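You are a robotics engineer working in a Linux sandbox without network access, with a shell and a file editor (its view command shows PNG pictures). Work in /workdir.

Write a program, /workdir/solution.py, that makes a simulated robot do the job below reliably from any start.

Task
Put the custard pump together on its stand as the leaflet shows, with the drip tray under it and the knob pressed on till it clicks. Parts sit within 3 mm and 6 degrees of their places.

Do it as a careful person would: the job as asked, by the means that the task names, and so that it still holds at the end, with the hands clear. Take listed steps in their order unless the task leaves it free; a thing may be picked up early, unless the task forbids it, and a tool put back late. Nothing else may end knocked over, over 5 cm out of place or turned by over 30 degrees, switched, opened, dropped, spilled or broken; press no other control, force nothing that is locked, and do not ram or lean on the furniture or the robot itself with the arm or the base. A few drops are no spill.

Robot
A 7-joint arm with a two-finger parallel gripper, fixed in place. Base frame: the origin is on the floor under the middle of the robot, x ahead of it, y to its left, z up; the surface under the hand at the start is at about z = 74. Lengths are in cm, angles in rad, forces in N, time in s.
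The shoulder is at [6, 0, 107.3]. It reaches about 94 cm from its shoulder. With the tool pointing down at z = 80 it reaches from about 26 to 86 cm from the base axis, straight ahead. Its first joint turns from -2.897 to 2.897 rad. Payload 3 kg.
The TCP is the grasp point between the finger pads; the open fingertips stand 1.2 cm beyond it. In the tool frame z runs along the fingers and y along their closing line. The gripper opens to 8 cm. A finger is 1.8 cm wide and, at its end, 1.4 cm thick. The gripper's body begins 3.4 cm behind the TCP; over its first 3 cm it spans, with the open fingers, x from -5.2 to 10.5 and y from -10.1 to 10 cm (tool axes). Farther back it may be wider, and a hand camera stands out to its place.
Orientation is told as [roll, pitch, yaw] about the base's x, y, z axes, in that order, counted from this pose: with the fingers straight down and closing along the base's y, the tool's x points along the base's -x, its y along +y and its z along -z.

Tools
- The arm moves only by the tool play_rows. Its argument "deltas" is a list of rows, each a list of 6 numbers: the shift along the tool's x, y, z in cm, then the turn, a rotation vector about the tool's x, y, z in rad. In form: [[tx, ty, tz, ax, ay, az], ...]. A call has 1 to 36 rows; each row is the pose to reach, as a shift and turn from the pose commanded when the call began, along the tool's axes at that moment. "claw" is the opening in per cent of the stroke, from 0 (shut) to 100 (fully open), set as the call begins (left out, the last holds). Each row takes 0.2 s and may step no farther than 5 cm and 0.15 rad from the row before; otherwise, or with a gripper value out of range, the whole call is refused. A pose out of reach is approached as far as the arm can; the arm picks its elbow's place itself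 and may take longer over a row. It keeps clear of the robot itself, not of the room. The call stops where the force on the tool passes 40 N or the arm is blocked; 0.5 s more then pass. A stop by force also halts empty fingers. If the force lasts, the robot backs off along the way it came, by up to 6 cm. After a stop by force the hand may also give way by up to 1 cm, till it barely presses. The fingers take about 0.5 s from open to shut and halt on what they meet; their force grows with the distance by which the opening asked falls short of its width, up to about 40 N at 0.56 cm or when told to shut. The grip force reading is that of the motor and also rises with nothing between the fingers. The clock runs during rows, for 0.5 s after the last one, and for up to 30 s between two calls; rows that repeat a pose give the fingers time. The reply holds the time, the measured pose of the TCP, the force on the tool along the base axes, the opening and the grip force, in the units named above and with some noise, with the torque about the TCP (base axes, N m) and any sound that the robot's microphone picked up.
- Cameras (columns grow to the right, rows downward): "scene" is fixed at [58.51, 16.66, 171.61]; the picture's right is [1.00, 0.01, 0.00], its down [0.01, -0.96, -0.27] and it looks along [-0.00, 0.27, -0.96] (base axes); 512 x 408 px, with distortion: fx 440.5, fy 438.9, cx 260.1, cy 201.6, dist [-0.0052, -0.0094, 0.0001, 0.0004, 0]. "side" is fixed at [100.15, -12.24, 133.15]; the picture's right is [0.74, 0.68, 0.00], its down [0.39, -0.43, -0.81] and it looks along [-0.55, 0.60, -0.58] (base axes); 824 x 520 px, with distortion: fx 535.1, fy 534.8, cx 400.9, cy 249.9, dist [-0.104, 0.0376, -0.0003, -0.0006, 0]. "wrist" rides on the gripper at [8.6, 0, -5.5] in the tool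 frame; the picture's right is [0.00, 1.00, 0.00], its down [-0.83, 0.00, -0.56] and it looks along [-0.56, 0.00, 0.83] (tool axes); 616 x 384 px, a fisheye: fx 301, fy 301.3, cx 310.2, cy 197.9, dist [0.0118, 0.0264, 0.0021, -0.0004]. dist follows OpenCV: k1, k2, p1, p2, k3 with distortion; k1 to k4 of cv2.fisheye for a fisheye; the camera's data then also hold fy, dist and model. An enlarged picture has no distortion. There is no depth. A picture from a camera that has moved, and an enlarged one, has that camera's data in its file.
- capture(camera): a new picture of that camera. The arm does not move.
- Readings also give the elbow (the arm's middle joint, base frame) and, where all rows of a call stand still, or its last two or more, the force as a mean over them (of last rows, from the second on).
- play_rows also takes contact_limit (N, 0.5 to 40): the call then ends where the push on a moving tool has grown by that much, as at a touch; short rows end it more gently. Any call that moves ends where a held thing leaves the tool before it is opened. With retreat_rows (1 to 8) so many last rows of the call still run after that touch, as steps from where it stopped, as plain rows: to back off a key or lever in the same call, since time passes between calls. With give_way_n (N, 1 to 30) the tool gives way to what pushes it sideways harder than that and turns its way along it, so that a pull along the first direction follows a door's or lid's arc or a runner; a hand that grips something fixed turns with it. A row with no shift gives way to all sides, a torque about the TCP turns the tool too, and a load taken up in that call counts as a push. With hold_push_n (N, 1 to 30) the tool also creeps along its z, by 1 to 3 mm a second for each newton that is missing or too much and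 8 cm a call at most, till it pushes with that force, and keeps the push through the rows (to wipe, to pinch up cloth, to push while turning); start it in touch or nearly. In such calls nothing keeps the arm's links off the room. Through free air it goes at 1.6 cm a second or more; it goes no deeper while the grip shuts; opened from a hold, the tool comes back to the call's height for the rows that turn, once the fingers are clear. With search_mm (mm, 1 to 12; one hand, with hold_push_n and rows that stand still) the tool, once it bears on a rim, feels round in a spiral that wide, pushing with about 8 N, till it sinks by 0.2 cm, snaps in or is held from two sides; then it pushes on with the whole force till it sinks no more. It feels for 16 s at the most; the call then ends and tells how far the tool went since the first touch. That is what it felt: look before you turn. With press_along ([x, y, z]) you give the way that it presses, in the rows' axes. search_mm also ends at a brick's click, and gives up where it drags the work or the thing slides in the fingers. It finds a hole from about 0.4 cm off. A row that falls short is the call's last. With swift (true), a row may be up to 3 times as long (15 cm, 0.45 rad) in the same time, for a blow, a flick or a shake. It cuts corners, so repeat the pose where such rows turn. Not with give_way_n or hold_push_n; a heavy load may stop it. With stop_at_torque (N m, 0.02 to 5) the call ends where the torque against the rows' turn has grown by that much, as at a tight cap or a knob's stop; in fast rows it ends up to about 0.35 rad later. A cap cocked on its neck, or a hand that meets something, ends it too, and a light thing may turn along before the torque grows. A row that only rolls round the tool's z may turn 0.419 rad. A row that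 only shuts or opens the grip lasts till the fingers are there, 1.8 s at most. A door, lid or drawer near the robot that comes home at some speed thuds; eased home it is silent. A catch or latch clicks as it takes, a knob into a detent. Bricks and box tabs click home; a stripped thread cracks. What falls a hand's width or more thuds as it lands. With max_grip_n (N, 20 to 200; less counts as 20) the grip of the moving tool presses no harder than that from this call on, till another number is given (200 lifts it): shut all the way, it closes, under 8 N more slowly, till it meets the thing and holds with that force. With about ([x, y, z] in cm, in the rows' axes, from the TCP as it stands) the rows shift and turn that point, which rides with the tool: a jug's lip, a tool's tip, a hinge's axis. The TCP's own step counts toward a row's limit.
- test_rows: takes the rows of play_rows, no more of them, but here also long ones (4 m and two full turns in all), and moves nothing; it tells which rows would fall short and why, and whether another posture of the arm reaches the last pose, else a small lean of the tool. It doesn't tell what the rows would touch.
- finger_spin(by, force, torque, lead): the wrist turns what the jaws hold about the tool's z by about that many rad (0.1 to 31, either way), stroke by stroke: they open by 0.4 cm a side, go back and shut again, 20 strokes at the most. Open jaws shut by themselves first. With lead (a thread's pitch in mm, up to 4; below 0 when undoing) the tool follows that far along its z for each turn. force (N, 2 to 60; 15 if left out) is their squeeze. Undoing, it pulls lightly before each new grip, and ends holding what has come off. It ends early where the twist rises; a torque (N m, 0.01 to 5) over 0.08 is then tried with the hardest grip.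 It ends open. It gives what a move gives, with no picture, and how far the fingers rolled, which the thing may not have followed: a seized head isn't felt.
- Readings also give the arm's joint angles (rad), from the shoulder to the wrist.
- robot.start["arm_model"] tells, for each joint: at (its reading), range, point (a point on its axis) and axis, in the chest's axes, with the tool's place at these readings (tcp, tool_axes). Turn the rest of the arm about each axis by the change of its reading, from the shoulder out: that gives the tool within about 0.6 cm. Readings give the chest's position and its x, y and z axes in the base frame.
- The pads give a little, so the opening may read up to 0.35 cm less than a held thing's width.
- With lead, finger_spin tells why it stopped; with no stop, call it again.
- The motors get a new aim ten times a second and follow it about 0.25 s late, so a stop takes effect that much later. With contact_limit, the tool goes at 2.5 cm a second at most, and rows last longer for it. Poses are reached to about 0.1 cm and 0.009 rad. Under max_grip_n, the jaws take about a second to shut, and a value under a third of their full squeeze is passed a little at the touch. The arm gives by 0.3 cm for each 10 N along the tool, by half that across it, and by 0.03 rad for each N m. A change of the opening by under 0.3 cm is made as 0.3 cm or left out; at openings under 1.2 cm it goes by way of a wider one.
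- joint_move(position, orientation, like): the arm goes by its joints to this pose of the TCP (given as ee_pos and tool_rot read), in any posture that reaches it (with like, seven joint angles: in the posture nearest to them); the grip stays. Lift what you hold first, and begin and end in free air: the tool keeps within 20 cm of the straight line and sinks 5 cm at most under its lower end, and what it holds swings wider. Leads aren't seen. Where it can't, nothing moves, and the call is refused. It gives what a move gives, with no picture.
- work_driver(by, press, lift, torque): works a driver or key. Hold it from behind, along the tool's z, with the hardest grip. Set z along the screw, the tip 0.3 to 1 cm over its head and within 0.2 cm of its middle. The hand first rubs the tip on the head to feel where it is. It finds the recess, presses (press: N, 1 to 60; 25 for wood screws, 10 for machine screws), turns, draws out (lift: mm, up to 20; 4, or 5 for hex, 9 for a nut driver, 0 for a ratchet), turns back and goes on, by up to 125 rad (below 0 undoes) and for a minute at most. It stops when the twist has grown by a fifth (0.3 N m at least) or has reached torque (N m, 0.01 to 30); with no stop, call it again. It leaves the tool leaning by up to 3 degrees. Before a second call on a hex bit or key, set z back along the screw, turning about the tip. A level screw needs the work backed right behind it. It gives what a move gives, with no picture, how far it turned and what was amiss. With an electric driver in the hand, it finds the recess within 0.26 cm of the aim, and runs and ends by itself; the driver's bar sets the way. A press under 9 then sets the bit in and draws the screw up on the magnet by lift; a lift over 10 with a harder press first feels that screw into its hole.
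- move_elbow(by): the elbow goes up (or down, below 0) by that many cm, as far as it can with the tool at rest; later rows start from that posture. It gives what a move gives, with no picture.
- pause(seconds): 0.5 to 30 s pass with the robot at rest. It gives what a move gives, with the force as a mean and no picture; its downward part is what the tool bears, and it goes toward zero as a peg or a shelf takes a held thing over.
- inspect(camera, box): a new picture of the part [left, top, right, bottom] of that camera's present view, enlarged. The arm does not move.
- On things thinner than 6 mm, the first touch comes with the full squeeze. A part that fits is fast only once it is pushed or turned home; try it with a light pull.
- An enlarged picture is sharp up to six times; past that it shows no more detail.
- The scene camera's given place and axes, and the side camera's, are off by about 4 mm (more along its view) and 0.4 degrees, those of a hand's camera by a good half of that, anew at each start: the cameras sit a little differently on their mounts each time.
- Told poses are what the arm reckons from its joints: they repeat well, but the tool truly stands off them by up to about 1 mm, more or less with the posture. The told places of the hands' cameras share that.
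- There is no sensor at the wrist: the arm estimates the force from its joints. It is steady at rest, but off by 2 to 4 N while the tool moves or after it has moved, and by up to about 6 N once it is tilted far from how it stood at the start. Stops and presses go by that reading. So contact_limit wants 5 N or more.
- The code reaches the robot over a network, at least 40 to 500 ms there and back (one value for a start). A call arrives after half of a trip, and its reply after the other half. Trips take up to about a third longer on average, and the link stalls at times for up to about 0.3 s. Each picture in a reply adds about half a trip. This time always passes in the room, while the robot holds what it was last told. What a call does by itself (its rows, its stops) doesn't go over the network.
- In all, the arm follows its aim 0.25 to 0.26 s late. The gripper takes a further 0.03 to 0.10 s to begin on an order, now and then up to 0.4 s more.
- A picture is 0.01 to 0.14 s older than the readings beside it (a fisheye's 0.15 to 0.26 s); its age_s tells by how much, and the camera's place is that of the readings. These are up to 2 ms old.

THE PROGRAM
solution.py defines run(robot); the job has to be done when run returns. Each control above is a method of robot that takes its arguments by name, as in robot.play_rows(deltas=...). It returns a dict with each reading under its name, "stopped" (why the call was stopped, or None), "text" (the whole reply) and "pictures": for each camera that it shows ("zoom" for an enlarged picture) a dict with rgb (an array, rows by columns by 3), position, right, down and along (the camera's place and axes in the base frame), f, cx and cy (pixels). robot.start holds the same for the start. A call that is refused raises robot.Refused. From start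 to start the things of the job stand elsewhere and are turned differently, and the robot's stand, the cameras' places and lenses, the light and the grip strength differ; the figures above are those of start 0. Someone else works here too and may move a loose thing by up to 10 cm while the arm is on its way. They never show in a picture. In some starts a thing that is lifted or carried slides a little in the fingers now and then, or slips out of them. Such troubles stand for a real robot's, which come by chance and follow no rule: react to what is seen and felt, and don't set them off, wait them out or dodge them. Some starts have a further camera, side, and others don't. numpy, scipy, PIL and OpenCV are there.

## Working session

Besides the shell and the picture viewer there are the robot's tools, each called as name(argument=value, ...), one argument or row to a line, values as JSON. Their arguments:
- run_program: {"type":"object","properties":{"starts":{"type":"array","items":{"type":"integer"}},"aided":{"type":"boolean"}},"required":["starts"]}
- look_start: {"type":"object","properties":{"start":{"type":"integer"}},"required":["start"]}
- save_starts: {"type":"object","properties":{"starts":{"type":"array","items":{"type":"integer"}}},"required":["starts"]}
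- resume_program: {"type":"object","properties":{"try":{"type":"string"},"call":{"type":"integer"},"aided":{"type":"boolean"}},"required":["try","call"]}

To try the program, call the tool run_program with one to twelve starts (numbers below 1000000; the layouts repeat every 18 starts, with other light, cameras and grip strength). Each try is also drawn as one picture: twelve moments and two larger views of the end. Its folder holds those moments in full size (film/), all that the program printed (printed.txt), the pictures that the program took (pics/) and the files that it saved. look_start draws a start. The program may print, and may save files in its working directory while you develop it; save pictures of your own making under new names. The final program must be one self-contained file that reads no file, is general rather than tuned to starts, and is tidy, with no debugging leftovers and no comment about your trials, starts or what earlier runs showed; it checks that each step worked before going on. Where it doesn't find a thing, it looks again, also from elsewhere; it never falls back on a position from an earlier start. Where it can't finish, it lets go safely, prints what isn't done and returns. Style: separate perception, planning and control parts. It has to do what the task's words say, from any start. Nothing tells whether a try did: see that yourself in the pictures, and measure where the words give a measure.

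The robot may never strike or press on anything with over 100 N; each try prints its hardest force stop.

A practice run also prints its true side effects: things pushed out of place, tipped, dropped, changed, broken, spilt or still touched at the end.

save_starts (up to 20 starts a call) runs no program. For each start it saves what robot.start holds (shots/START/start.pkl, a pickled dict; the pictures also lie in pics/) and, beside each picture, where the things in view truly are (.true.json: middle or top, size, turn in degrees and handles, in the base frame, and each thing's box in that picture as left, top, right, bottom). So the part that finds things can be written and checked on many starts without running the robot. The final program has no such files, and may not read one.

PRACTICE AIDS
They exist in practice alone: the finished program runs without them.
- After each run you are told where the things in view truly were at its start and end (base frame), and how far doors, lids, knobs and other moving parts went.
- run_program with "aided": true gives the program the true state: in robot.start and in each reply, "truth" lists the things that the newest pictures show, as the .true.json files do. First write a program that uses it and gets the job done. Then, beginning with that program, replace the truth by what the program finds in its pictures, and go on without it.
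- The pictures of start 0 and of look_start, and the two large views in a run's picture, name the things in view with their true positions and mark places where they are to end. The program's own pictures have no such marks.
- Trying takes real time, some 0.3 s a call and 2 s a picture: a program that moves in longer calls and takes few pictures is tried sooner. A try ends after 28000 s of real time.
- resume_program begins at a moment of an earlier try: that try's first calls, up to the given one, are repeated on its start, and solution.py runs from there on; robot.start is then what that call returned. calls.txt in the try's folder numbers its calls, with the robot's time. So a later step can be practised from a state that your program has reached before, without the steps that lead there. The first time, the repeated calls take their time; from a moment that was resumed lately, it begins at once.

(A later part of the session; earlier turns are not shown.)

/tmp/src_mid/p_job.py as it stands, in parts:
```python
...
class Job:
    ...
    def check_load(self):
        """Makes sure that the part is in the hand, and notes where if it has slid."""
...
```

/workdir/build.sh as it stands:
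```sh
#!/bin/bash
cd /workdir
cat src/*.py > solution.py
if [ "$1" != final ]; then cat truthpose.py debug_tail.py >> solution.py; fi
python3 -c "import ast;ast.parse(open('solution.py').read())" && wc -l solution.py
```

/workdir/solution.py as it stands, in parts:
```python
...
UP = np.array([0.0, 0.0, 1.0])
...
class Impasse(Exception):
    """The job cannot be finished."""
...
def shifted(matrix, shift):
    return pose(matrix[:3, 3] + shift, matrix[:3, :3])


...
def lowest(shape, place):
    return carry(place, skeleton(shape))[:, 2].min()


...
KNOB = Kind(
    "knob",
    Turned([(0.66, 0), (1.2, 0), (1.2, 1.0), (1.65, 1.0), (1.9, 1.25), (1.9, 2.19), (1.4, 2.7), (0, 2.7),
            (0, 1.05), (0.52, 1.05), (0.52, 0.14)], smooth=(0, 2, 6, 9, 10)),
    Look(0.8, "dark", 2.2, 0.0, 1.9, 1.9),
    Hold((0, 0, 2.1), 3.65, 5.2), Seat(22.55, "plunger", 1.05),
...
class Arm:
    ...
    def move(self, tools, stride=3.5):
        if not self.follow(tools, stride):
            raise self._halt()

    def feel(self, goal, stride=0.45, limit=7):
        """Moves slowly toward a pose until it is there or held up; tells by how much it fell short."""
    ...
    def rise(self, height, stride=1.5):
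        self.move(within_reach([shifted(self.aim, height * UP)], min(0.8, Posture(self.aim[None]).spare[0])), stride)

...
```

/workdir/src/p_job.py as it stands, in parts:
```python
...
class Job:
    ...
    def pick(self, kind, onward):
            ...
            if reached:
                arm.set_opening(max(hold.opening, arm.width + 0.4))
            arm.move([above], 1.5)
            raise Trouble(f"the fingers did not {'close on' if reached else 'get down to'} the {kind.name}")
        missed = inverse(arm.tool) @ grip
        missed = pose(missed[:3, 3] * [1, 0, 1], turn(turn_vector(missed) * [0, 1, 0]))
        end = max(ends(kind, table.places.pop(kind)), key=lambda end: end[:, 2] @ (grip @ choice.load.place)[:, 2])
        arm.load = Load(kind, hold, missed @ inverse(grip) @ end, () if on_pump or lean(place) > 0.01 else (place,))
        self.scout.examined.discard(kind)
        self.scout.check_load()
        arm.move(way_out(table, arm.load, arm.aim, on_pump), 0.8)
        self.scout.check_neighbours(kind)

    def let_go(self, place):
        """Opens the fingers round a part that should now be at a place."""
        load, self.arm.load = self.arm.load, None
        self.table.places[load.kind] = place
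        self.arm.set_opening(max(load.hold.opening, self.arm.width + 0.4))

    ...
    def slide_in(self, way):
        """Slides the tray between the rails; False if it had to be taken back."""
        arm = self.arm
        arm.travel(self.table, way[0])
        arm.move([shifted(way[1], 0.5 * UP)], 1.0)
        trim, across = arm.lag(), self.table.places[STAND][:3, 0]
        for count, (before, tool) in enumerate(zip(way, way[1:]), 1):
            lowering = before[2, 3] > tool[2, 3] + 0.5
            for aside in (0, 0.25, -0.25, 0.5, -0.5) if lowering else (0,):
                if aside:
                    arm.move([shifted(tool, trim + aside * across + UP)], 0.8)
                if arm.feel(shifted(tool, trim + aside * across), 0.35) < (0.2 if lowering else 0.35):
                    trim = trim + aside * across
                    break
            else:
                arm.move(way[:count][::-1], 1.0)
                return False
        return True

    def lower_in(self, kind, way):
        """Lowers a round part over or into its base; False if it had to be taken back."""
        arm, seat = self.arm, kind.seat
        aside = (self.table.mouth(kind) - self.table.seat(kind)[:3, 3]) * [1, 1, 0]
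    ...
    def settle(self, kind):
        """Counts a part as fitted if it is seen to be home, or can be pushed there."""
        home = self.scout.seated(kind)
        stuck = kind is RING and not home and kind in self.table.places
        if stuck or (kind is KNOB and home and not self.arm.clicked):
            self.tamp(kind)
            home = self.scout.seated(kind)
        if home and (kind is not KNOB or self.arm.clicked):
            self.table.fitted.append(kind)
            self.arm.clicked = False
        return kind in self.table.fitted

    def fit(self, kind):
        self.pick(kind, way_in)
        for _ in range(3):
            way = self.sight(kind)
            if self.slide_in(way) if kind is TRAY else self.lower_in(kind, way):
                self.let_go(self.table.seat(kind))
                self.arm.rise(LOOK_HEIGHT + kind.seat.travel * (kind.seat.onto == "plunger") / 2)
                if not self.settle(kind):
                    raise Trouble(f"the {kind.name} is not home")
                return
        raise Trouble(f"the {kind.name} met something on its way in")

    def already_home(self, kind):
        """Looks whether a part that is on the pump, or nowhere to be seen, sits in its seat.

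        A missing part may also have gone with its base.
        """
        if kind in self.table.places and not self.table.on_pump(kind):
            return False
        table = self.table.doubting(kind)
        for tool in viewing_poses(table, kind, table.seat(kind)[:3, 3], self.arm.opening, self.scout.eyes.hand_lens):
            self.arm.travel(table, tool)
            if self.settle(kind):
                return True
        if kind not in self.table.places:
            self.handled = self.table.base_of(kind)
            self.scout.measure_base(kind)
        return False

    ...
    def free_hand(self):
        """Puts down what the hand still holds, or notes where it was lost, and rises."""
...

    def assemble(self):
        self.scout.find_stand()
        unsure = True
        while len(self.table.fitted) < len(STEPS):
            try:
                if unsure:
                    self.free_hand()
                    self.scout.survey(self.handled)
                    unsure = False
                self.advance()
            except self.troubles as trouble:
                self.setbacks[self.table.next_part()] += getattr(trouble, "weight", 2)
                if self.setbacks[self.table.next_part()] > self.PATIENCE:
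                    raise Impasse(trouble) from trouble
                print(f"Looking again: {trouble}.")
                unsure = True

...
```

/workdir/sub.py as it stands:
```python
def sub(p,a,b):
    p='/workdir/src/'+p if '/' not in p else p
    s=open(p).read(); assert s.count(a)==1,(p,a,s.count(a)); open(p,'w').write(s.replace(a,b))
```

```bash
cd /workdir && cp -r src src_before_harden && cat sub.py && python3 - <<'EOF'
from sub import sub
sub('p_job.py', '''        A missing part may also have gone with its base.
        """''', '''        A missing part may also have gone with its base. A knob that has clicked is never pulled off again.
        """''')
sub('p_job.py', '''                return True
        if kind not in self.table.places:
            self.handled''', '''                return True
        if kind is KNOB and self.arm.clicked:
            raise Impasse("the knob has clicked, but is not seen to be home")
        if kind not in self.table.places:
            self.handled''')
sub('p_job.py', '''        self.scout.examined.discard(kind)
        self.scout.check_load()
        arm.move(way_out''', '''        arm.clicked = False
        self.scout.examined.discard(kind)
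        self.scout.check_load()
        arm.move(way_out''')
sub('p_job.py', '''    def assemble(self):
''', '''    def let_down(self):
        """Lowers what the hand holds until it bears on something, and opens the fingers."""
        arm = self.arm
        if arm.load is not None:
            arm.feel(shifted(arm.aim, (self.table.level - lowest(arm.load.kind.shape, arm.aim @ arm.load.place)) * UP))
            self.let_go(arm.tool @ arm.load.place)

    def assemble(self):
''')
sub('p_job.py', '''        for _ in range(3):
            try:
                self.free_hand()
                self.arm.rise(6)''', '''        for release in (self.free_hand, self.free_hand, self.let_down):
            try:
                release()
                self.arm.rise(6)''')
EOF
./build.sh final; python3 /tmp/lint.py; awk 'length>120' solution.py; diff <(cat src_before_harden/*.py) solution.py
```

```text
def sub(p,a,b):
    p='/workdir/src/'+p if '/' not in p else p
    s=open(p).read(); assert s.count(a)==1,(p,a,s.count(a)); open(p,'w').write(s.replace(a,b))
2545 solution.py
unused local edges eye
unused local edges eye
unused local edges spacing
undefined top x
undefined top y
undefined top height
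2523 print(f"Looking again: {trouble}.")
2534 print(f"While withdrawing: {trouble}.")
2542 print(f"Stopping: {reason}.")
2545 print(f"Not done: fitting the {', '.join(left)}." if left else "The pump is assembled and the knob has clicked
blank runs [] []
2328a2329
>         arm.clicked = False
2456c2457
<         A missing part may also have gone with its base.
---
>         A missing part may also have gone with its base. A knob that has clicked is never pulled off again.
2464a2466,2467
>         if kind is KNOB and self.arm.clicked:
>             raise Impasse("the knob has clicked, but is not seen to be home")
2498a2502,2508
>     def let_down(self):
>         """Lowers what the hand holds until it bears on something, and opens the fingers."""
>         arm = self.arm
>         if arm.load is not None:
>             arm.feel(shifted(arm.aim, (self.table.level - lowest(arm.load.kind.shape, arm.aim @ arm.load.place)) * UP))
>             self.let_go(arm.tool @ arm.load.place)
> 
2518c2528
<         for _ in range(3):
---
>         for release in (self.free_hand, self.free_hand, self.let_down):
2520c2530
<                 self.free_hand()
---
>                 release()
```

```bash
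cd /workdir && grep -n "def lowest" -A6 src/*.py; cp solution.py final_062.py; sed -n 1,140p src/c_parts.py
```

```text
src/b_shapes.py:225:def lowest(shape, place):
src/b_shapes.py-226-    return carry(place, skeleton(shape))[:, 2].min()


# ======================================================================================
# The pump's parts and the other things on the table
# ======================================================================================

@dataclass(frozen=True)
class Look:
    """How a thing shows from above: a band of one colour at one height. `least` is the score that tells it."""

    least: float
    colour: str
    height: float
    inner: float
    outer: float
    rim: float = 0.0
    turns: int = 1


@dataclass(frozen=True)
class Hold:
    """Where the fingers take a part (in its own axes), how wide it is there and their opening.

    A soft part is squeezed only so far. The fingers close along the part's y, unless the hold is `crosswise`.
    In a `snug` hold one finger fills the part's hole: the tool cannot be tilted, and the part cannot slide sideways.
    """

    point: tuple
    width: float
    opening: float
    squeeze_to: float = 0.0
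    crosswise: bool = False
    snug: bool = False

    def tight(self):
        """The same hold with the fingers opened no more than they must."""
        return replace(self, opening=self.opening - (0.3 if self.squeeze_to else 0.55) * (self.opening - self.width))


@dataclass(frozen=True)
class Rest:
    """How a part may lie after a fall, and how the pads can take it then.

    `leans` are those of its axis, and let go at a lean of `rights` it stands up by itself (in degrees).
    `colour` shows most at `anchor`, a height on that axis.
    """

    leans: tuple
    rights: float
    colour: str
    anchor: float
    holds: tuple = ()
    reversible: bool = False


@dataclass(frozen=True)
class Seat:
    """Where a part's foot sits over the stand's foot, what it slides on, and for how far.

    A part is let go `drop` above its seat where the hand cannot follow it all the way.
    """

    height: float
    onto: str
    travel: float
    drop: float = 0.0


@dataclass(frozen=True, eq=False)
class Kind:
    name: str
    shape: object
    look: Look
    hold: Hold = None
    seat: Seat = None
    rest: Rest = None
    other_holds: tuple = ()


TABLE_LEVEL = 74.0
HOLE = np.array([0.0, -2.0, 7.6])
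BORE = Turned([(0.85, 0), (1.3, 0), (1.3, 1.2), (0.95, 1.2), (0.85, 1.1)], smooth=(1, 2))
STAND = Kind(
    "stand",
    Built(Slab((-6.5, 6.5), (-8, 8), (0.3, 1.41), 0.15),
          Slab((4.2, 4.9), (-5.0, 2.7), (1.4, 2.02)), Slab((-4.9, -4.2), (-5.0, 2.7), (1.4, 2.02)),
          Slab((-4.2, 4.2), (2.15, 2.7), (1.4, 2.02)),
          Pierced(Slab((-2.1, 2.1), (-4.2, 7.4), (6.4, 7.6), 1.1), HOLE[:2], 1.1),
          (BORE, pose(HOLE - 1.2 * UP)),
          (Turned([(0, 0), (1.2, 0), (1.2, 5), (0, 5)], smooth=(1, 2)), pose((0, 5.4, 1.4)))),
    Look(0.5, "blue", 2.0, 0.0, 6.5, turns=36))

TRAY = Kind(
    "drip tray",
    Built(Slab((-4, 4), (-4, 4), (0.27, 1.38), 0.72, wall=0.27), Floor((-3.9, 3.9), (-3.9, 3.9), (0.05, 0.35), 0.72),
          Slab((-0.68, 0.68), (-7.2, -3.9), (0.18, 1.8), 0.15)),
    Look(0.75, "white", 1.0, 0.0, 4.0, turns=36),
    Hold((0, -5.9, 1.55), 1.35, 3.2, crosswise=True), Seat(1.4, "stand", 6.8), Rest((0,), 0, "white", 0.7),
    (Hold((0, 3.87, 1.7), 0.25, 2.0), *(Hold((side, 0, 1.7), 0.25, 2.0, crosswise=True) for side in (-3.87, 3.87))))
NOZZLE = Kind(
    "nozzle",
    Turned([(0, 0), (0.48, 0), (0.8, 0.9), (0.8, 2.6), (1.2, 2.6), (1.2, 4.65), (1.05, 4.8), (0.5, 4.8),
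            (0.5, 4.0), (0, 4.0)], smooth=(8,)),
    Look(0.7, "yellow", 4.6, 0.0, 1.2, 1.2),
    Hold((0, 0, 4.3), 2.35, 3.8), Seat(5.0, "stand", 2.6),
    Rest((0, 90, 180), 0, "yellow", 2.8,
         (Hold((0, 0, 3.9), 2.35, 3.8), Hold((0, 0, 1.2), 1.55, 3.2), Hold((0, 0, 2.4), 4.75, 6.0, crosswise=True))))
RING = Kind(
    "seal ring",
    Turned([(1.35, 0), (1.85, 0), (1.9, 0.05), (1.9, 0.75), (1.85, 0.8), (1.35, 0.8), (1.25, 0.7), (1.25, 0.1)],
           smooth=(0, 1, 4)),
    Look(0.6, "red", 0.7, 1.25, 1.9, 1.9),
    Hold((0, 1.44, 1.6), 0.85, 1.45, snug=True), Seat(7.6, "nozzle", 2.2, drop=2.2),
    Rest((0, 90), 45, "red", 0.4, (Hold((0, 0, 0.6), 2.75, 5.2, squeeze_to=2.75),), reversible=True),
    (Hold((0, 0, 1.33), 2.75, 5.2, squeeze_to=2.75),))
BARREL = Kind(
    "barrel",
    Turned([(1.4, 0), (1.7, 0), (1.7, 5.15), (1.66, 5.2), (1.4, 5.2), (1.27, 5.06), (1.27, 0.14)],
           smooth=(0, 3, 6)),
    Look(0.75, "dark", 5.1, 0.0, 1.25, 1.6),
    Hold((0, 0, 4.4), 3.35, 4.8), Seat(8.4, "nozzle", 1.4),
    Rest((0, 90), 20, "steel", 2.6, (Hold((0, 0, 3.8), 3.35, 4.8), Hold((0, 0, 2.6), 5.15, 6.4, crosswise=True)),
         reversible=True))
SPRING = Kind(
    "spring", Coil(0.985, 0.16, 2.64, 5),
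    Look(0.4, "green", 2.0, 0.5, 1.15, turns=8),
    Hold((0, 0, 2.7), 2.2, 3.7), Seat(9.8, "barrel", 3.8, drop=2.7),
    Rest((0, 90), 24, "green", 1.3, (Hold((0, 0, 2.35), 2.2, 3.7), Hold((0, 0, 1.3), 2.6, 4.0, crosswise=True)),
         reversible=True))
HOPPER = Kind(
    "hopper",
    Turned([(1.9, 0), (2.2, 0), (2.2, 2.0), (5.3, 4.6), (5.3, 7.2), (5.12, 7.2), (5.05, 7.13), (5.05, 4.85),
            (1.3, 1.8), (1.3, 1.4), (1.76, 1.4), (1.76, 0.14)], smooth=(0, 5, 9, 10, 11)),
    Look(0.6, "", 7.2, 0.0, 5.3, 5.2),
    Hold((0, 5.15, 6.6), 0.35, 2.4), Seat(12.2, "barrel", 1.4),
    Rest((0, 56, 90, 180), 14, "steel", 4.3, tuple(Hold((0, side, 6.3), 0.35, 2.4) for side in (-5.15, 5.15))))
PLUNGER = Kind(
    "plunger",
    Turned([(0, 0), (1.05, 0), (1.2, 0.15), (1.2, 2.0), (0.5, 2.15), (0.5, 11.05), (0.35, 11.2), (0, 11.2)],
           smooth=(1, 4)),
```

run_program(
  starts=[96,97,98,99,100,101,102,103,104,105,106,107],
)

```text
start 96: the program ran to its end; ended at 582 s after 298 calls; force stops 0; side effects: none; picture: runs/062_start96/film.png
truly, at the start (base frame, cm): custard pump stand middle [59.9, 39.1, 77.8], turned -49.0 degrees; drip tray middle [35.7, 36.1, 74.9], turned 35.0 degrees; pump nozzle middle [44.4, 43.4, 76.4], turned 71.0 degrees; seal ring middle [65.9, 8.2, 74.4], turned 20.0 degrees; pump barrel middle [63.3, 15.4, 76.6], turned 105.0 degrees; plunger spring middle [60.2, 23.9, 75.3], turned 18.0 degrees; custard hopper middle [48.0, 59.8, 77.6], turned 134.0 degrees; pump plunger middle [75.7, 22.8, 80.1], turned -42.0 degrees; custard sieve middle [36.5, 54.3, 75.0], turned 45.0 degrees; hopper lid middle [46.3, 25.5, 75.3], turned -17.0 degrees; plunger knob middle [79.2, 32.4, 75.3], turned -14.0 degrees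; tartlet middle [73.8, -1.8, 75.5], turned 135.0 degrees; tartlet middle [79.8, 4.1, 75.5], turned -175.0 degrees; pump parts holder middle [73.6, 24.6, 75.1], turned -42.0 degrees
truly, at the end (base frame, cm): custard pump stand middle [59.9, 39.1, 77.8], turned -49.0 degrees; drip tray middle [57.3, 36.7, 76.4], turned -49.0 degrees; seal ring middle [58.4, 37.7, 82.0], turned 79.0 degrees; pump barrel middle [58.4, 37.7, 85.0], turned 120.0 degrees; custard hopper middle [58.4, 37.8, 89.8], turned 122.0 degrees; pump plunger middle [58.4, 37.7, 92.0], turned -30.0 degrees; hopper lid middle [58.4, 37.8, 94.1], turned -21.0 degrees; plunger knob middle [58.4, 37.7, 97.9], turned 113.0 degrees; custard pump leaflet middle [75.6, 58.3, 87.3], turned -47.0 degrees; pump parts holder middle [73.6, 24.6, 75.1], turned -42.0 degrees
truly, parts that move: pink tart box inner wall turns from 90 (shut) to 0 (open) degrees: -0 at the start, -0 to -0 on the way, -0 at the end
Looking again: the knob has slipped out of the fingers.
The pump is assembled and the knob has clicked.

start 97: the program ran to its end; ended at 593 s after 285 calls; force stops 0; side effects: none; picture: runs/062_start97/film.png
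truly, at the start (base frame, cm): custard pump stand middle [56.3, 49.7, 77.8], turned 47.0 degrees; drip tray middle [60.3, 31.4, 74.9], turned -141.0 degrees; pump nozzle middle [77.9, 28.7, 76.4], turned -76.0 degrees; seal ring middle [66.4, 38.8, 74.4], turned -91.0 degrees; pump barrel middle [68.6, 22.1, 76.6], turned -9.0 degrees; plunger spring middle [44.1, 34.8, 75.3], turned 168.0 degrees; custard hopper middle [45.6, 61.2, 77.6], turned -51.0 degrees; pump plunger middle [78.1, 40.6, 80.1], turned -51.0 degrees; custard sieve middle [30.7, 67.4, 75.0], turned -154.0 degrees; hopper lid middle [35.4, 51.2, 75.3], turned 137.0 degrees; plunger knob middle [62.3, 58.9, 75.3], turned 139.0 degrees
truly, at the end (base frame, cm): custard pump stand middle [56.3, 49.7, 77.8], turned 47.0 degrees; drip tray middle [58.9, 47.3, 76.4], turned 47.0 degrees; pump nozzle middle [57.8, 48.3, 81.4], turned -74.0 degrees; seal ring middle [57.7, 48.3, 82.0], turned -31.0 degrees; pump barrel middle [57.7, 48.3, 85.0], turned 21.0 degrees; plunger spring middle [57.7, 48.4, 85.1], turned 162.0 degrees; custard hopper middle [57.7, 48.3, 89.8], turned -66.0 degrees; pump plunger middle [57.7, 48.3, 92.0], turned -30.0 degrees; custard sieve middle [57.8, 48.3, 91.9], turned 178.0 degrees; hopper lid middle [57.8, 48.3, 94.1], turned 121.0 degrees; plunger knob middle [57.7, 48.3, 97.9], turned -27.0 degrees; custard pump leaflet middle [73.8, 71.9, 87.3], turned -33.0 degrees; pump parts holder middle [76.3, 42.7, 75.1], turned -51.0 degrees
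The pump is assembled and the knob has clicked.

start 98: the program ran to its end; ended at 431 s after 268 calls; force stops 0; side effects: none; picture: runs/062_start98/film.png
truly, at the start (base frame, cm): custard pump stand middle [59.7, 38.1, 77.8], turned -45.0 degrees; drip tray middle [56.8, 14.1, 74.9], turned 67.0 degrees; pump nozzle middle [45.4, 30.4, 76.4], turned 136.0 degrees; seal ring middle [64.2, 26.8, 74.4], turned -94.0 degrees; pump barrel middle [74.4, 12.3, 76.6], turned -113.0 degrees; plunger spring middle [41.4, 24.8, 75.3], turned -23.0 degrees; custard hopper middle [46.1, 56.9, 77.6], turned 119.0 degrees; pump plunger middle [77.6, 31.7, 80.1], turned -49.0 degrees; custard sieve middle [29.6, 51.3, 75.0], turned 17.0 degrees; hopper lid middle [37.9, 39.5, 75.3], turned -40.0 degrees; plunger knob middle [82.6, 26.1, 75.3], turned -80.0 degrees
truly, at the end (base frame, cm): custard pump stand middle [59.7, 38.1, 77.8], turned -45.0 degrees; drip tray middle [57.2, 35.4, 76.4], turned -44.0 degrees; pump nozzle middle [58.3, 36.6, 81.4], turned 121.0 degrees; seal ring middle [58.3, 36.6, 82.0], turned -50.0 degrees; pump barrel middle [58.3, 36.6, 85.0], turned -98.0 degrees; plunger spring middle [58.3, 36.6, 85.1], turned -22.0 degrees; custard hopper middle [58.2, 36.6, 89.8], turned 102.0 degrees; pump plunger middle [58.3, 36.6, 92.0], turned -46.0 degrees; custard sieve middle [58.3, 36.6, 91.9], turned -12.0 degrees; hopper lid middle [58.3, 36.6, 94.1], turned -55.0 degrees; plunger knob middle [58.3, 36.6, 97.9], turned -94.0 degrees; custard pump leaflet middle [83.1, 47.3, 87.3], turned -45.0 degrees; pump parts holder middle [75.8, 33.8, 75.1], turned -49.0 degrees
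The pump is assembled and the knob has clicked.

start 99: the program ran to its end; ended at 771 s after 366 calls; force stops 0; side effects: none; picture: runs/062_start99/film.png
truly, at the start (base frame, cm): custard pump stand middle [60.1, 46.2, 77.8], turned -37.0 degrees; drip tray middle [58.1, 22.0, 74.9], turned 170.0 degrees; pump nozzle middle [73.0, 21.7, 76.4], turned 52.0 degrees; seal ring middle [64.8, 11.6, 74.4], turned 6.0 degrees; pump barrel middle [77.3, 25.0, 76.6], turned -91.0 degrees; plunger spring middle [77.4, 37.9, 75.3], turned 153.0 degrees; custard hopper middle [47.6, 59.9, 77.6], turned -49.0 degrees; pump plunger middle [72.6, 33.5, 80.1], turned -51.0 degrees; custard sieve middle [35.8, 53.3, 75.0], turned -138.0 degrees; hopper lid middle [44.2, 32.4, 75.3], turned -89.0 degrees; plunger knob middle [82.5, 31.8, 75.3], turned 94.0 degrees; tartlet middle [73.8, 5.2, 75.5], turned 135.0 degrees; tartlet middle [79.8, 11.2, 75.5], turned -175.0 degrees
truly, at the end (base frame, cm): custard pump stand middle [60.1, 46.2, 77.8], turned -37.0 degrees; drip tray middle [58.0, 43.4, 76.4], turned -37.0 degrees; pump nozzle middle [58.9, 44.5, 81.4], turned 53.0 degrees; seal ring middle [58.9, 44.5, 82.0], turned 5.0 degrees; pump barrel middle [58.8, 44.5, 85.0], turned -32.0 degrees; plunger spring middle [58.8, 44.5, 85.1], turned 165.0 degrees; custard hopper middle [58.8, 44.5, 89.8], turned -62.0 degrees; pump plunger middle [58.8, 44.4, 92.0], turned -33.0 degrees; custard sieve middle [58.9, 44.5, 91.9], turned -156.0 degrees; hopper lid middle [58.9, 44.5, 94.1], turned -89.0 degrees; plunger knob middle [58.8, 44.5, 98.0], turned 94.0 degrees; custard pump leaflet middle [80.6, 58.5, 87.3], turned -50.0 degrees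; pump parts holder middle [70.9, 35.6, 75.1], turned -51.0 degrees
truly, parts that move: pink tart box inner wall turns from 90 (shut) to 0 (open) degrees: -0 at the start, -0 to -0 on the way, -0 at the end
Looking again: the drip tray has slipped out of the fingers.
Looking again: the fingers did not close on the seal ring.
The pump is assembled and the knob has clicked.

start 100: the program ran to its end; ended at 1223 s after 329 calls; force stops 0; side effects: none; picture: runs/062_start100/film.png
truly, at the start (base frame, cm): custard pump stand middle [61.1, 39.0, 77.8], turned -136.0 degrees; drip tray middle [65.9, 18.7, 74.9], turned -110.0 degrees; pump nozzle middle [76.2, 33.7, 76.4], turned -131.0 degrees; seal ring middle [51.8, 17.8, 74.4], turned -147.0 degrees; pump barrel middle [85.7, 22.3, 76.6], turned -27.0 degrees; plunger spring middle [78.9, 11.0, 75.3], turned -142.0 degrees; custard hopper middle [46.4, 54.9, 77.6], turned -149.0 degrees; pump plunger middle [74.9, 26.1, 80.1], turned -35.0 degrees; custard sieve middle [31.9, 45.3, 75.0], turned -53.0 degrees; hopper lid middle [44.0, 36.6, 75.3], turned -42.0 degrees; plunger knob middle [73.4, 7.7, 75.3], turned 137.0 degrees
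truly, at the end (base frame, cm): custard pump stand middle [61.1, 39.0, 77.8], turned -136.0 degrees; drip tray middle [58.5, 41.7, 76.4], turned -135.0 degrees; pump nozzle middle [65.9, 39.7, 77.4], turned -129.0 degrees; seal ring middle [51.8, 17.8, 74.4], turned -147.0 degrees; pump barrel middle [85.7, 22.3, 76.6], turned -27.0 degrees; plunger spring middle [78.9, 11.0, 75.3], turned -142.0 degrees; custard hopper middle [46.4, 54.9, 77.6], turned -149.0 degrees; pump plunger middle [74.9, 26.1, 80.1], turned -35.0 degrees; custard sieve middle [31.9, 45.3, 75.0], turned -53.0 degrees; hopper lid middle [44.0, 36.6, 75.3], turned -42.0 degrees; plunger knob middle [73.4, 7.7, 75.3], turned 137.0 degrees; custard pump leaflet middle [73.0, 56.9, 87.3], turned -41.0 degrees; pump parts holder middle [72.6, 27.7, 75.1], turned -35.0 degrees; tartlet middle [95.2, 12.4, 75.5], turned -75.0 degrees; tartlet middle [89.2, 6.5, 75.5], turned -125.0 degrees
Looking again: the drip tray is not as it was.
Looking again: the nozzle has slipped out of the fingers.
Looking again: the nozzle cannot be reached.
Looking again: the nozzle cannot be reached.
Looking again: the nozzle cannot be reached.
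Looking again: the nozzle cannot be reached.
Looking again: the nozzle cannot be reached.
Stopping: the nozzle cannot be reached.
Not done: fitting the nozzle, seal ring, barrel, spring, hopper, plunger, sieve, lid, knob.

start 101: the program ran to its end; ended at 497 s after 295 calls; force stops 0; side effects: none; picture: runs/062_start101/film.png
truly, at the start (base frame, cm): custard pump stand middle [53.4, 35.1, 77.8], turned -49.0 degrees; drip tray middle [42.7, 22.3, 74.9], turned -170.0 degrees; pump nozzle middle [74.5, 21.8, 76.4], turned -16.0 degrees; seal ring middle [51.9, 5.4, 74.4], turned 144.0 degrees; pump barrel middle [56.6, 9.7, 76.6], turned 7.0 degrees; plunger spring middle [62.5, 14.6, 75.3], turned 110.0 degrees; custard hopper middle [43.3, 45.7, 77.6], turned -43.0 degrees; pump plunger middle [71.3, 26.3, 80.1], turned -35.0 degrees; custard sieve middle [36.3, 61.7, 75.0], turned -101.0 degrees; hopper lid middle [24.2, 41.5, 75.3], turned -153.0 degrees; plunger knob middle [64.6, 5.5, 75.3], turned -139.0 degrees
truly, at the end (base frame, cm): custard pump stand middle [53.4, 35.1, 77.8], turned -49.0 degrees; drip tray middle [50.8, 32.8, 76.4], turned -49.0 degrees; pump nozzle middle [51.9, 33.8, 81.4], turned 48.0 degrees; seal ring middle [51.9, 33.8, 82.0], turned 163.0 degrees; pump barrel middle [51.9, 33.9, 85.0], turned 23.0 degrees; plunger spring middle [51.9, 33.9, 85.1], turned 145.0 degrees; custard hopper middle [51.9, 33.9, 89.8], turned -57.0 degrees; pump plunger middle [52.0, 33.8, 92.0], turned -30.0 degrees; custard sieve middle [52.0, 33.9, 91.9], turned -130.0 degrees; hopper lid middle [52.0, 33.9, 94.1], turned 177.0 degrees; plunger knob middle [52.0, 33.8, 97.9], turned -110.0 degrees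; custard pump leaflet middle [74.6, 51.7, 87.3], turned -33.0 degrees; pump parts holder middle [69.0, 27.9, 75.1], turned -35.0 degrees
The pump is assembled and the knob has clicked.

start 102: the program ran to its end; ended at 487 s after 283 calls; force stops 0; side effects: none; picture: runs/062_start102/film.png
truly, at the start (base frame, cm): custard pump stand middle [51.5, 39.1, 77.8], turned -43.0 degrees; drip tray middle [61.1, 18.0, 74.9], turned 132.0 degrees; pump nozzle middle [39.7, 31.9, 76.4], turned 75.0 degrees; seal ring middle [39.9, 31.7, 74.4], turned -125.0 degrees; pump barrel middle [73.7, 24.7, 76.6], turned -90.0 degrees; plunger spring middle [45.4, 22.1, 75.3], turned -99.0 degrees; custard hopper middle [39.1, 47.3, 77.6], turned -52.0 degrees; pump plunger middle [69.8, 31.0, 80.1], turned -46.0 degrees; custard sieve middle [28.2, 55.3, 75.0], turned -44.0 degrees; hopper lid middle [23.8, 39.9, 75.3], turned -144.0 degrees; plunger knob middle [29.9, 31.8, 75.3], turned 59.0 degrees
truly, at the end (base frame, cm): custard pump stand middle [51.5, 39.1, 77.8], turned -43.0 degrees; drip tray middle [49.1, 36.5, 76.4], turned -43.0 degrees; pump nozzle middle [50.2, 37.6, 81.4], turned 75.0 degrees; seal ring middle [50.2, 37.6, 82.0], turned -125.0 degrees; pump barrel middle [50.1, 37.6, 85.0], turned -134.0 degrees; plunger spring middle [50.1, 37.6, 85.1], turned -81.0 degrees; custard hopper middle [50.1, 37.7, 89.8], turned -67.0 degrees; pump plunger middle [50.1, 37.7, 92.0], turned -31.0 degrees; custard sieve middle [50.1, 37.7, 91.9], turned -71.0 degrees; hopper lid middle [50.1, 37.7, 94.1], turned -174.0 degrees; plunger knob middle [50.1, 37.7, 97.9], turned 43.0 degrees; custard pump leaflet middle [66.5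, 55.8, 87.3], turned -42.0 degrees; pump parts holder middle [67.9, 33.1, 75.1], turned -46.0 degrees
The pump is assembled and the knob has clicked.

start 103: the program ran to its end; ended at 490 s after 267 calls; force stops 0; side effects: none; picture: runs/062_start103/film.png
truly, at the start (base frame, cm): custard pump stand middle [66.0, 32.5, 77.8], turned -40.0 degrees; drip tray middle [63.0, 10.4, 74.9], turned 15.0 degrees; pump nozzle middle [85.7, 27.7, 76.4], turned -125.0 degrees; seal ring middle [85.1, 8.8, 74.4], turned 25.0 degrees; pump barrel middle [76.1, 12.8, 76.6], turned 105.0 degrees; plunger spring middle [72.3, 1.5, 75.3], turned -107.0 degrees; custard hopper middle [55.6, 42.6, 77.6], turned -50.0 degrees; pump plunger middle [79.9, 22.0, 80.1], turned -46.0 degrees; custard sieve middle [49.0, 55.6, 75.0], turned -119.0 degrees; hopper lid middle [37.5, 32.9, 75.3], turned -56.0 degrees; plunger knob middle [51.0, 24.6, 75.3], turned 149.0 degrees
truly, at the end (base frame, cm): custard pump stand middle [66.0, 32.5, 77.8], turned -40.0 degrees; drip tray middle [63.6, 29.9, 76.4], turned -40.0 degrees; pump nozzle middle [64.7, 31.0, 81.4], turned -108.0 degrees; seal ring middle [64.7, 31.0, 82.0], turned 131.0 degrees; pump barrel middle [64.7, 31.0, 85.0], turned 105.0 degrees; plunger spring middle [64.7, 31.0, 85.1], turned -84.0 degrees; custard hopper middle [64.7, 31.1, 89.8], turned -65.0 degrees; pump plunger middle [64.7, 31.0, 92.0], turned -30.0 degrees; custard sieve middle [64.7, 31.0, 91.9], turned -133.0 degrees; hopper lid middle [64.7, 31.0, 94.1], turned -71.0 degrees; plunger knob middle [64.7, 31.0, 98.0], turned 149.0 degrees; pump parts holder middle [78.0, 24.0, 75.1], turned -46.0 degrees;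 custard pump leaflet middle [84.3, 50.5, 87.3], turned -39.0 degrees
The pump is assembled and the knob has clicked.

start 104: the program ran to its end; ended at 480 s after 261 calls; force stops 0; side effects: none; picture: runs/062_start104/film.png
truly, at the start (base frame, cm): custard pump stand middle [59.2, 48.0, 77.8], turned -42.0 degrees; drip tray middle [48.1, 34.5, 74.9], turned 66.0 degrees; pump nozzle middle [63.5, 32.3, 76.4], turned -13.0 degrees; seal ring middle [66.1, 11.5, 74.4], turned 79.0 degrees; pump barrel middle [71.1, 27.0, 76.6], turned -96.0 degrees; plunger spring middle [59.5, 28.8, 75.3], turned 50.0 degrees; custard hopper middle [40.8, 61.7, 77.6], turned -151.0 degrees; pump plunger middle [73.4, 37.2, 80.1], turned -34.0 degrees; custard sieve middle [26.8, 53.6, 75.0], turned 51.0 degrees; hopper lid middle [35.7, 43.4, 75.3], turned -59.0 degrees; plunger knob middle [61.3, 21.3, 75.3], turned 82.0 degrees
truly, at the end (base frame, cm): custard pump stand middle [59.2, 48.0, 77.8], turned -42.0 degrees; drip tray middle [56.9, 45.4, 76.4], turned -42.0 degrees; pump nozzle middle [57.9, 46.5, 81.4], turned 2.0 degrees; seal ring middle [57.9, 46.5, 82.0], turned 120.0 degrees; pump barrel middle [57.9, 46.5, 85.0], turned -81.0 degrees; plunger spring middle [57.9, 46.6, 85.1], turned 44.0 degrees; custard hopper middle [57.8, 46.5, 89.8], turned -167.0 degrees; pump plunger middle [57.9, 46.5, 92.0], turned -14.0 degrees; custard sieve middle [57.9, 46.5, 91.9], turned 21.0 degrees; hopper lid middle [57.9, 46.6, 94.1], turned -88.0 degrees; plunger knob middle [57.9, 46.5, 98.0], turned 112.0 degrees; custard pump leaflet middle [78.3, 61.2, 87.3], turned -50.0 degrees; pump parts holder middle [71.1, 38.8,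 75.1], turned -34.0 degrees
truly, parts that move: pink tart box inner wall turns from 90 (shut) to 0 (open) degrees: -0 at the start, -0 to -0 on the way, -0 at the end
The pump is assembled and the knob has clicked.

start 105: the program ran to its end; ended at 538 s after 319 calls; force stops 0; side effects: none; picture: runs/062_start105/film.png
truly, at the start (base frame, cm): custard pump stand middle [68.3, -19.4, 77.8], turned -90.0 degrees; drip tray middle [52.0, -35.5, 74.9], turned -35.0 degrees; pump nozzle middle [79.7, -31.7, 76.4], turned -48.0 degrees; seal ring middle [62.8, -36.4, 74.4], turned 99.0 degrees; pump barrel middle [58.5, -49.0, 76.6], turned -22.0 degrees; plunger spring middle [56.3, -18.3, 75.3], turned 110.0 degrees; custard hopper middle [70.6, -2.3, 77.6], turned 102.0 degrees; pump plunger middle [69.9, -42.0, 80.1], turned -97.0 degrees; custard sieve middle [52.1, 6.5, 75.0], turned -166.0 degrees; hopper lid middle [47.2, -9.1, 75.3], turned 97.0 degrees; plunger knob middle [48.3, -23.2, 75.3], turned 76.0 degrees; pump parts holder middle [70.2, -39.2, 75.1], turned -97.0 degrees; tartlet middle [50.9, -58.5, 75.5], turned 90.0 degrees; tartlet middle [59.3, -58.5, 75.5], turned 140.0 degrees
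truly, at the end (base frame, cm): custard pump stand middle [68.3, -19.4, 77.8], turned -90.0 degrees; drip tray middle [64.8, -19.5, 76.4], turned -90.0 degrees; pump nozzle middle [66.4, -19.5, 81.4], turned -40.0 degrees; seal ring middle [66.4, -19.4, 82.0], turned 124.0 degrees; pump barrel middle [66.3, -19.5, 85.0], turned -6.0 degrees; plunger spring middle [66.3, -19.5, 85.1], turned 92.0 degrees; custard hopper middle [66.3, -19.5, 89.8], turned 86.0 degrees; pump plunger middle [66.3, -19.5, 92.0], turned -75.0 degrees; custard sieve middle [66.4, -19.5, 91.9], turned 164.0 degrees; hopper lid middle [66.4, -19.5, 94.1], turned 82.0 degrees; plunger knob middle [66.3, -19.5, 98.0], turned 91.0 degrees; custard pump leaflet middle [93.0, -25.0, 87.3], turned -91.0 degrees; pump parts holder middle [70.2, -39.2, 75.1], turned -97.0 degrees
Looking again: the fingers did not get down to the drip tray.
The pump is assembled and the knob has clicked.

start 106: the program ran to its end; ended at 489 s after 292 calls; force stops 0; side effects: none; picture: runs/062_start106/film.png
truly, at the start (base frame, cm): custard pump stand middle [55.8, 52.2, 77.8], turned -44.0 degrees; drip tray middle [49.3, 30.7, 74.9], turned 162.0 degrees; pump nozzle middle [64.8, 24.5, 76.4], turned 177.0 degrees; seal ring middle [55.5, 19.4, 74.4], turned 119.0 degrees; pump barrel middle [62.9, 17.7, 76.6], turned 133.0 degrees; plunger spring middle [67.2, 32.6, 75.3], turned 1.0 degrees; custard hopper middle [39.1, 62.1, 77.6], turned -75.0 degrees; pump plunger middle [70.6, 40.0, 80.1], turned -65.0 degrees; custard sieve middle [23.6, 57.2, 75.0], turned 132.0 degrees; hopper lid middle [30.5, 44.0, 75.3], turned -119.0 degrees; plunger knob middle [83.5,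 39.3, 75.3], turned -98.0 degrees; pump parts holder middle [69.4, 42.5, 75.1], turned -65.0 degrees; tartlet middle [70.3, 8.8, 75.5], turned 135.0 degrees; tartlet middle [76.2, 14.7, 75.5], turned -175.0 degrees
truly, at the end (base frame, cm): custard pump stand middle [55.8, 52.2, 77.8], turned -44.0 degrees; drip tray middle [53.4, 49.6, 76.4], turned -44.0 degrees; pump nozzle middle [54.4, 50.8, 81.4], turned -169.0 degrees; seal ring middle [54.5, 50.7, 82.0], turned 168.0 degrees; pump barrel middle [54.4, 50.8, 85.0], turned 148.0 degrees; plunger spring middle [54.4, 50.7, 85.1], turned 13.0 degrees; custard hopper middle [54.4, 50.8, 89.8], turned -90.0 degrees; pump plunger middle [54.5, 50.8, 92.0], turned -44.0 degrees; custard sieve middle [54.4, 50.8, 91.9], turned 103.0 degrees; hopper lid middle [54.5, 50.8, 94.1], turned -134.0 degrees; plunger knob middle [54.4, 50.8, 97.9], turned 173.0 degrees; custard pump leaflet middle [70.0, 69.4, 87.3], turned -40.0 degrees; pump parts holder middle [69.4, 42.5, 75.1], turned -65.0 degrees
truly, parts that move: pink tart box inner wall turns from 90 (shut) to 0 (open) degrees: -0 at the start, -0 to -0 on the way, -0 at the end
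Looking again: the fingers did not close on the barrel.
The pump is assembled and the knob has clicked.

start 107: the program ran to its end; ended at 631 s after 353 calls; force stops 0; side effects: none; picture: runs/062_start107/film.png
truly, at the start (base frame, cm): custard pump stand middle [65.8, 36.7, 77.8], turned -47.0 degrees; drip tray middle [72.6, 10.1, 74.9], turned 125.0 degrees; pump nozzle middle [84.3, 12.0, 76.4], turned 71.0 degrees; seal ring middle [61.9, 15.5, 74.4], turned -22.0 degrees; pump barrel middle [82.9, 35.8, 76.6], turned 144.0 degrees; plunger spring middle [74.0, 22.9, 75.3], turned 171.0 degrees; custard hopper middle [53.5, 56.9, 77.6], turned -140.0 degrees; pump plunger middle [81.9, 25.1, 80.1], turned -41.0 degrees; custard sieve middle [42.6, 42.6, 75.0], turned -122.0 degrees; hopper lid middle [51.8, 27.4, 75.3], turned -34.0 degrees; plunger knob middle [79.2, 17.6, 75.3], turned 136.0 degrees
truly, at the end (base frame, cm): custard pump stand middle [65.8, 36.7, 77.8], turned -47.0 degrees; drip tray middle [63.2, 34.3, 76.4], turned -47.0 degrees; seal ring middle [64.3, 35.3, 82.0], turned -10.0 degrees; pump barrel middle [64.3, 35.4, 85.0], turned 110.0 degrees; custard hopper middle [64.3, 35.4, 89.8], turned -156.0 degrees; custard sieve middle [64.4, 35.4, 91.9], turned -136.0 degrees; hopper lid middle [64.4, 35.4, 94.1], turned -37.0 degrees; plunger knob middle [64.4, 35.4, 97.9], turned 151.0 degrees; pump parts holder middle [79.8, 27.0, 75.1], turned -41.0 degrees; custard pump leaflet middle [83.8, 57.6, 87.3], turned -40.0 degrees
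Looking again: the fingers did not close on the spring.
Looking again: the plunger has slipped out of the fingers.
The pump is assembled and the knob has clicked.
```

View /workdir/runs/062_start100/film.png

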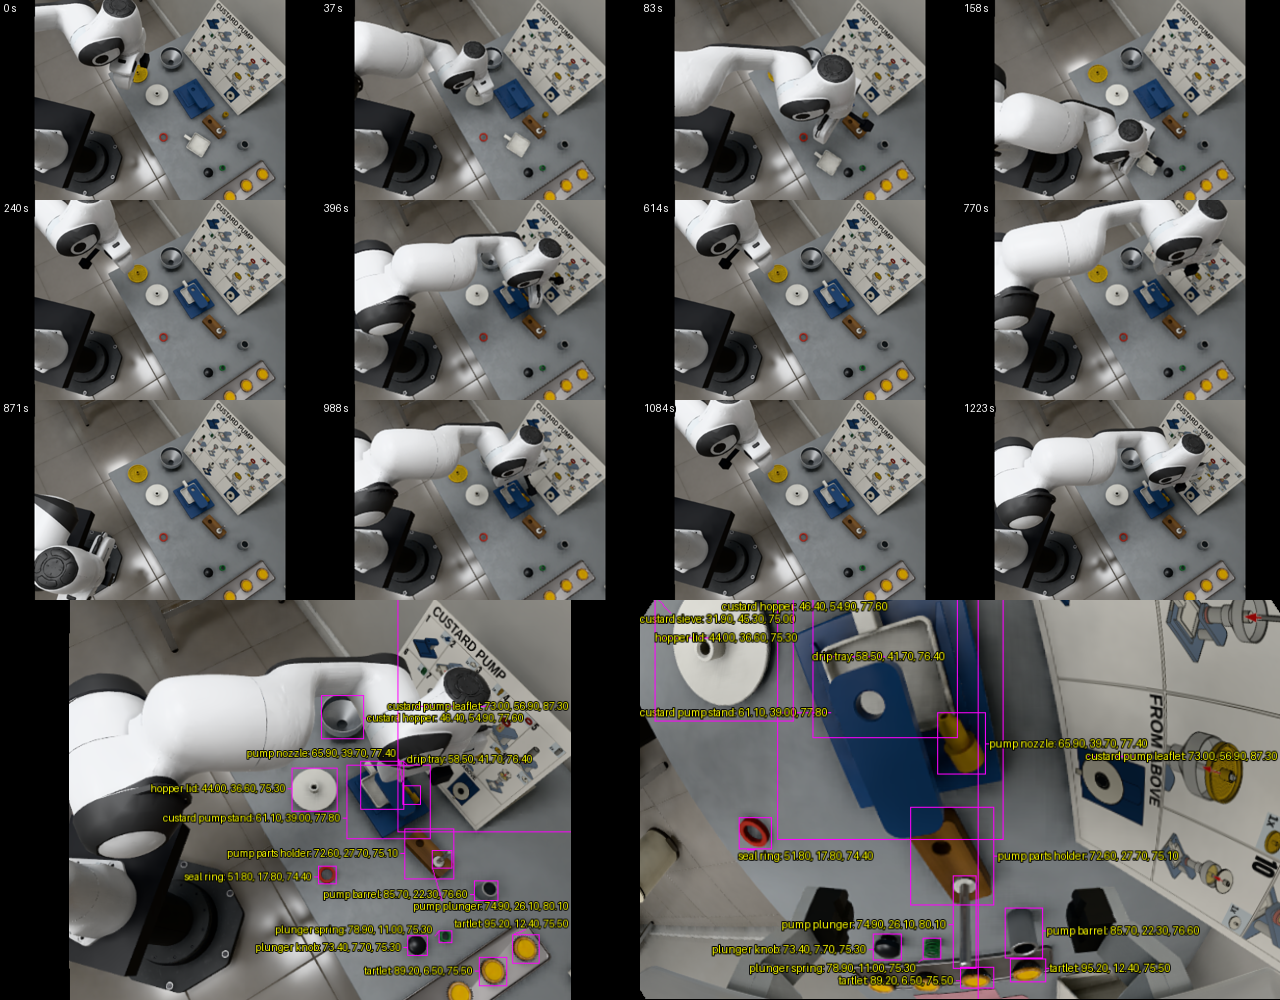

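```bash
cd /workdir; ls runs/062_start100 runs/062_start100/film; ls runs/062_start100/pics | grep png | tr '\n' ' ' | cut -c1-3000; cut -c1-110 runs/062_start100/calls.txt | sed -n 50,130p
```

```text
runs/062_start100:
calls.txt
film
film.png
pics
printed.txt
solution.py

runs/062_start100/film:
00_0s.png
01_37s.png
02_83s.png
03_158s.png
04_240s.png
05_396s.png
06_614s.png
07_770s.png
08_871s.png
09_988s.png
10_1084s.png
11_1223s.png
000_scene.png 000_side.png 000_wrist.png 001_scene.png 002_zoom.png 003_scene.png 005_scene.png 006_scene.png 007_zoom.png 008_zoom.png 009_zoom.png 010_zoom.png 012_zoom.png 013_zoom.png 014_zoom.png 016_zoom.png 017_zoom.png 018_zoom.png 019_zoom.png 023_zoom.png 026_zoom.png 028_zoom.png 032_zoom.png 036_zoom.png 041_zoom.png 044_zoom.png 049_zoom.png 056_scene.png 057_scene.png 058_zoom.png 059_zoom.png 060_side.png 062_zoom.png 067_zoom.png 070_zoom.png 076_zoom.png 077_wrist.png 081_zoom.png 084_wrist.png 086_zoom.png 087_zoom.png 088_wrist.png 099_zoom.png 104_zoom.png 105_wrist.png 110_zoom.png 112_wrist.png 122_scene.png 123_scene.png 124_zoom.png 125_side.png 126_zoom.png 132_zoom.png 134_zoom.png 138_zoom.png 140_zoom.png 146_scene.png 147_side.png 148_zoom.png 154_zoom.png 159_zoom.png 164_zoom.png 168_zoom.png 175_scene.png 176_scene.png 177_zoom.png 178_side.png 179_zoom.png 184_zoom.png 186_zoom.png 189_zoom.png 191_zoom.png 197_scene.png 198_side.png 199_zoom.png 205_zoom.png 209_zoom.png 215_scene.png 216_scene.png 217_zoom.png 218_side.png 219_zoom.png 224_zoom.png 226_zoom.png 230_zoom.png 232_zoom.png 238_scene.png 239_side.png 240_zoom.png 246_zoom.png 250_zoom.png 256_scene.png 257_scene.png 258_zoom.png 259_side.png 260_zoom.png 265_zoom.png 267_zoom.png 270_zoom.png 272_zoom.png 277_scene.png 278_side.png 279_zoom.png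 285_zoom.png 289_zoom.png 295_scene.png 296_scene.png 297_zoom.png 298_side.png 299_zoom.png 304_zoom.png 306_zoom.png 309_zoom.png 311_zoom.png 316_scene.png 317_side.png 318_zoom.png 324_zoom.png 328_zoom.png 334_scene.png 335_scene.png 336_zoom.png 337_side.png 338_zoom.png 343_zoom.png 345_zoom.png 347_zoom.png 349_zoom.png 355_scene.png 356_side.png 357_zoom.png 363_zoom.png 367_zoom.png 
50 102.7 s inspect
51 106.9 s joint_move
52 109.2 s joint_move
53 111.9 s play_rows
54 112.3 s inspect
55 117.9 s joint_move
56 118.3 s inspect
57 149.9 s play_rows
58 156.3 s joint_move
59 158.0 s play_rows
60 158.3 s inspect
61 159.3 s capture
62 161.4 s play_rows
63 164.6 s play_rows
64 165.8 s play_rows
65 166.2 s inspect
66 168.7 s play_rows
67 169.1 s capture
68 175.3 s play_rows
69 175.7 s inspect
70 176.4 s inspect
71 177.4 s capture
72 181.7 s play_rows
73 183.6 s play_rows
74 185.1 s play_rows
75 190.3 s play_rows
76 192.2 s play_rows
77 193.9 s play_rows
78 195.2 s play_rows
79 197.7 s play_rows
80 198.1 s inspect
81 201.6 s play_rows
82 204.2 s joint_move
83 205.8 s joint_move
84 206.2 s inspect
85 207.3 s capture
86 213.9 s play_rows
87 217.0 s play_rows
88 218.2 s play_rows
89 218.6 s inspect
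90 221.0 s play_rows
91 221.4 s capture
92 225.5 s play_rows
93 226.8 s play_rows
94 229.2 s play_rows
95 231.5 s play_rows
96 233.2 s joint_move
97 234.9 s joint_move
98 236.8 s joint_move
99 238.0 s play_rows
100 238.5 s capture
101 240.3 s capture
102 242.3 s inspect
103 244.8 s capture
104 246.0 s inspect
105 249.0 s joint_move
106 250.6 s joint_move
107 252.2 s joint_move
108 254.8 s play_rows
109 255.2 s inspect
110 260.2 s joint_move
111 260.6 s inspect
112 292.5 s play_rows
113 297.9 s joint_move
114 298.3 s inspect
115 303.9 s joint_move
116 304.3 s inspect
117 332.6 s play_rows
118 334.4 s joint_move
119 336.3 s joint_move
120 338.1 s joint_move
121 338.4 s capture
122 339.5 s capture
123 340.7 s inspect
124 343.5 s joint_move
125 345.3 s joint_move
126 347.1 s joint_move
127 349.5 s joint_move
128 353.2 s play_rows
129 353.6 s inspect
130 356.0 s play_rows
```

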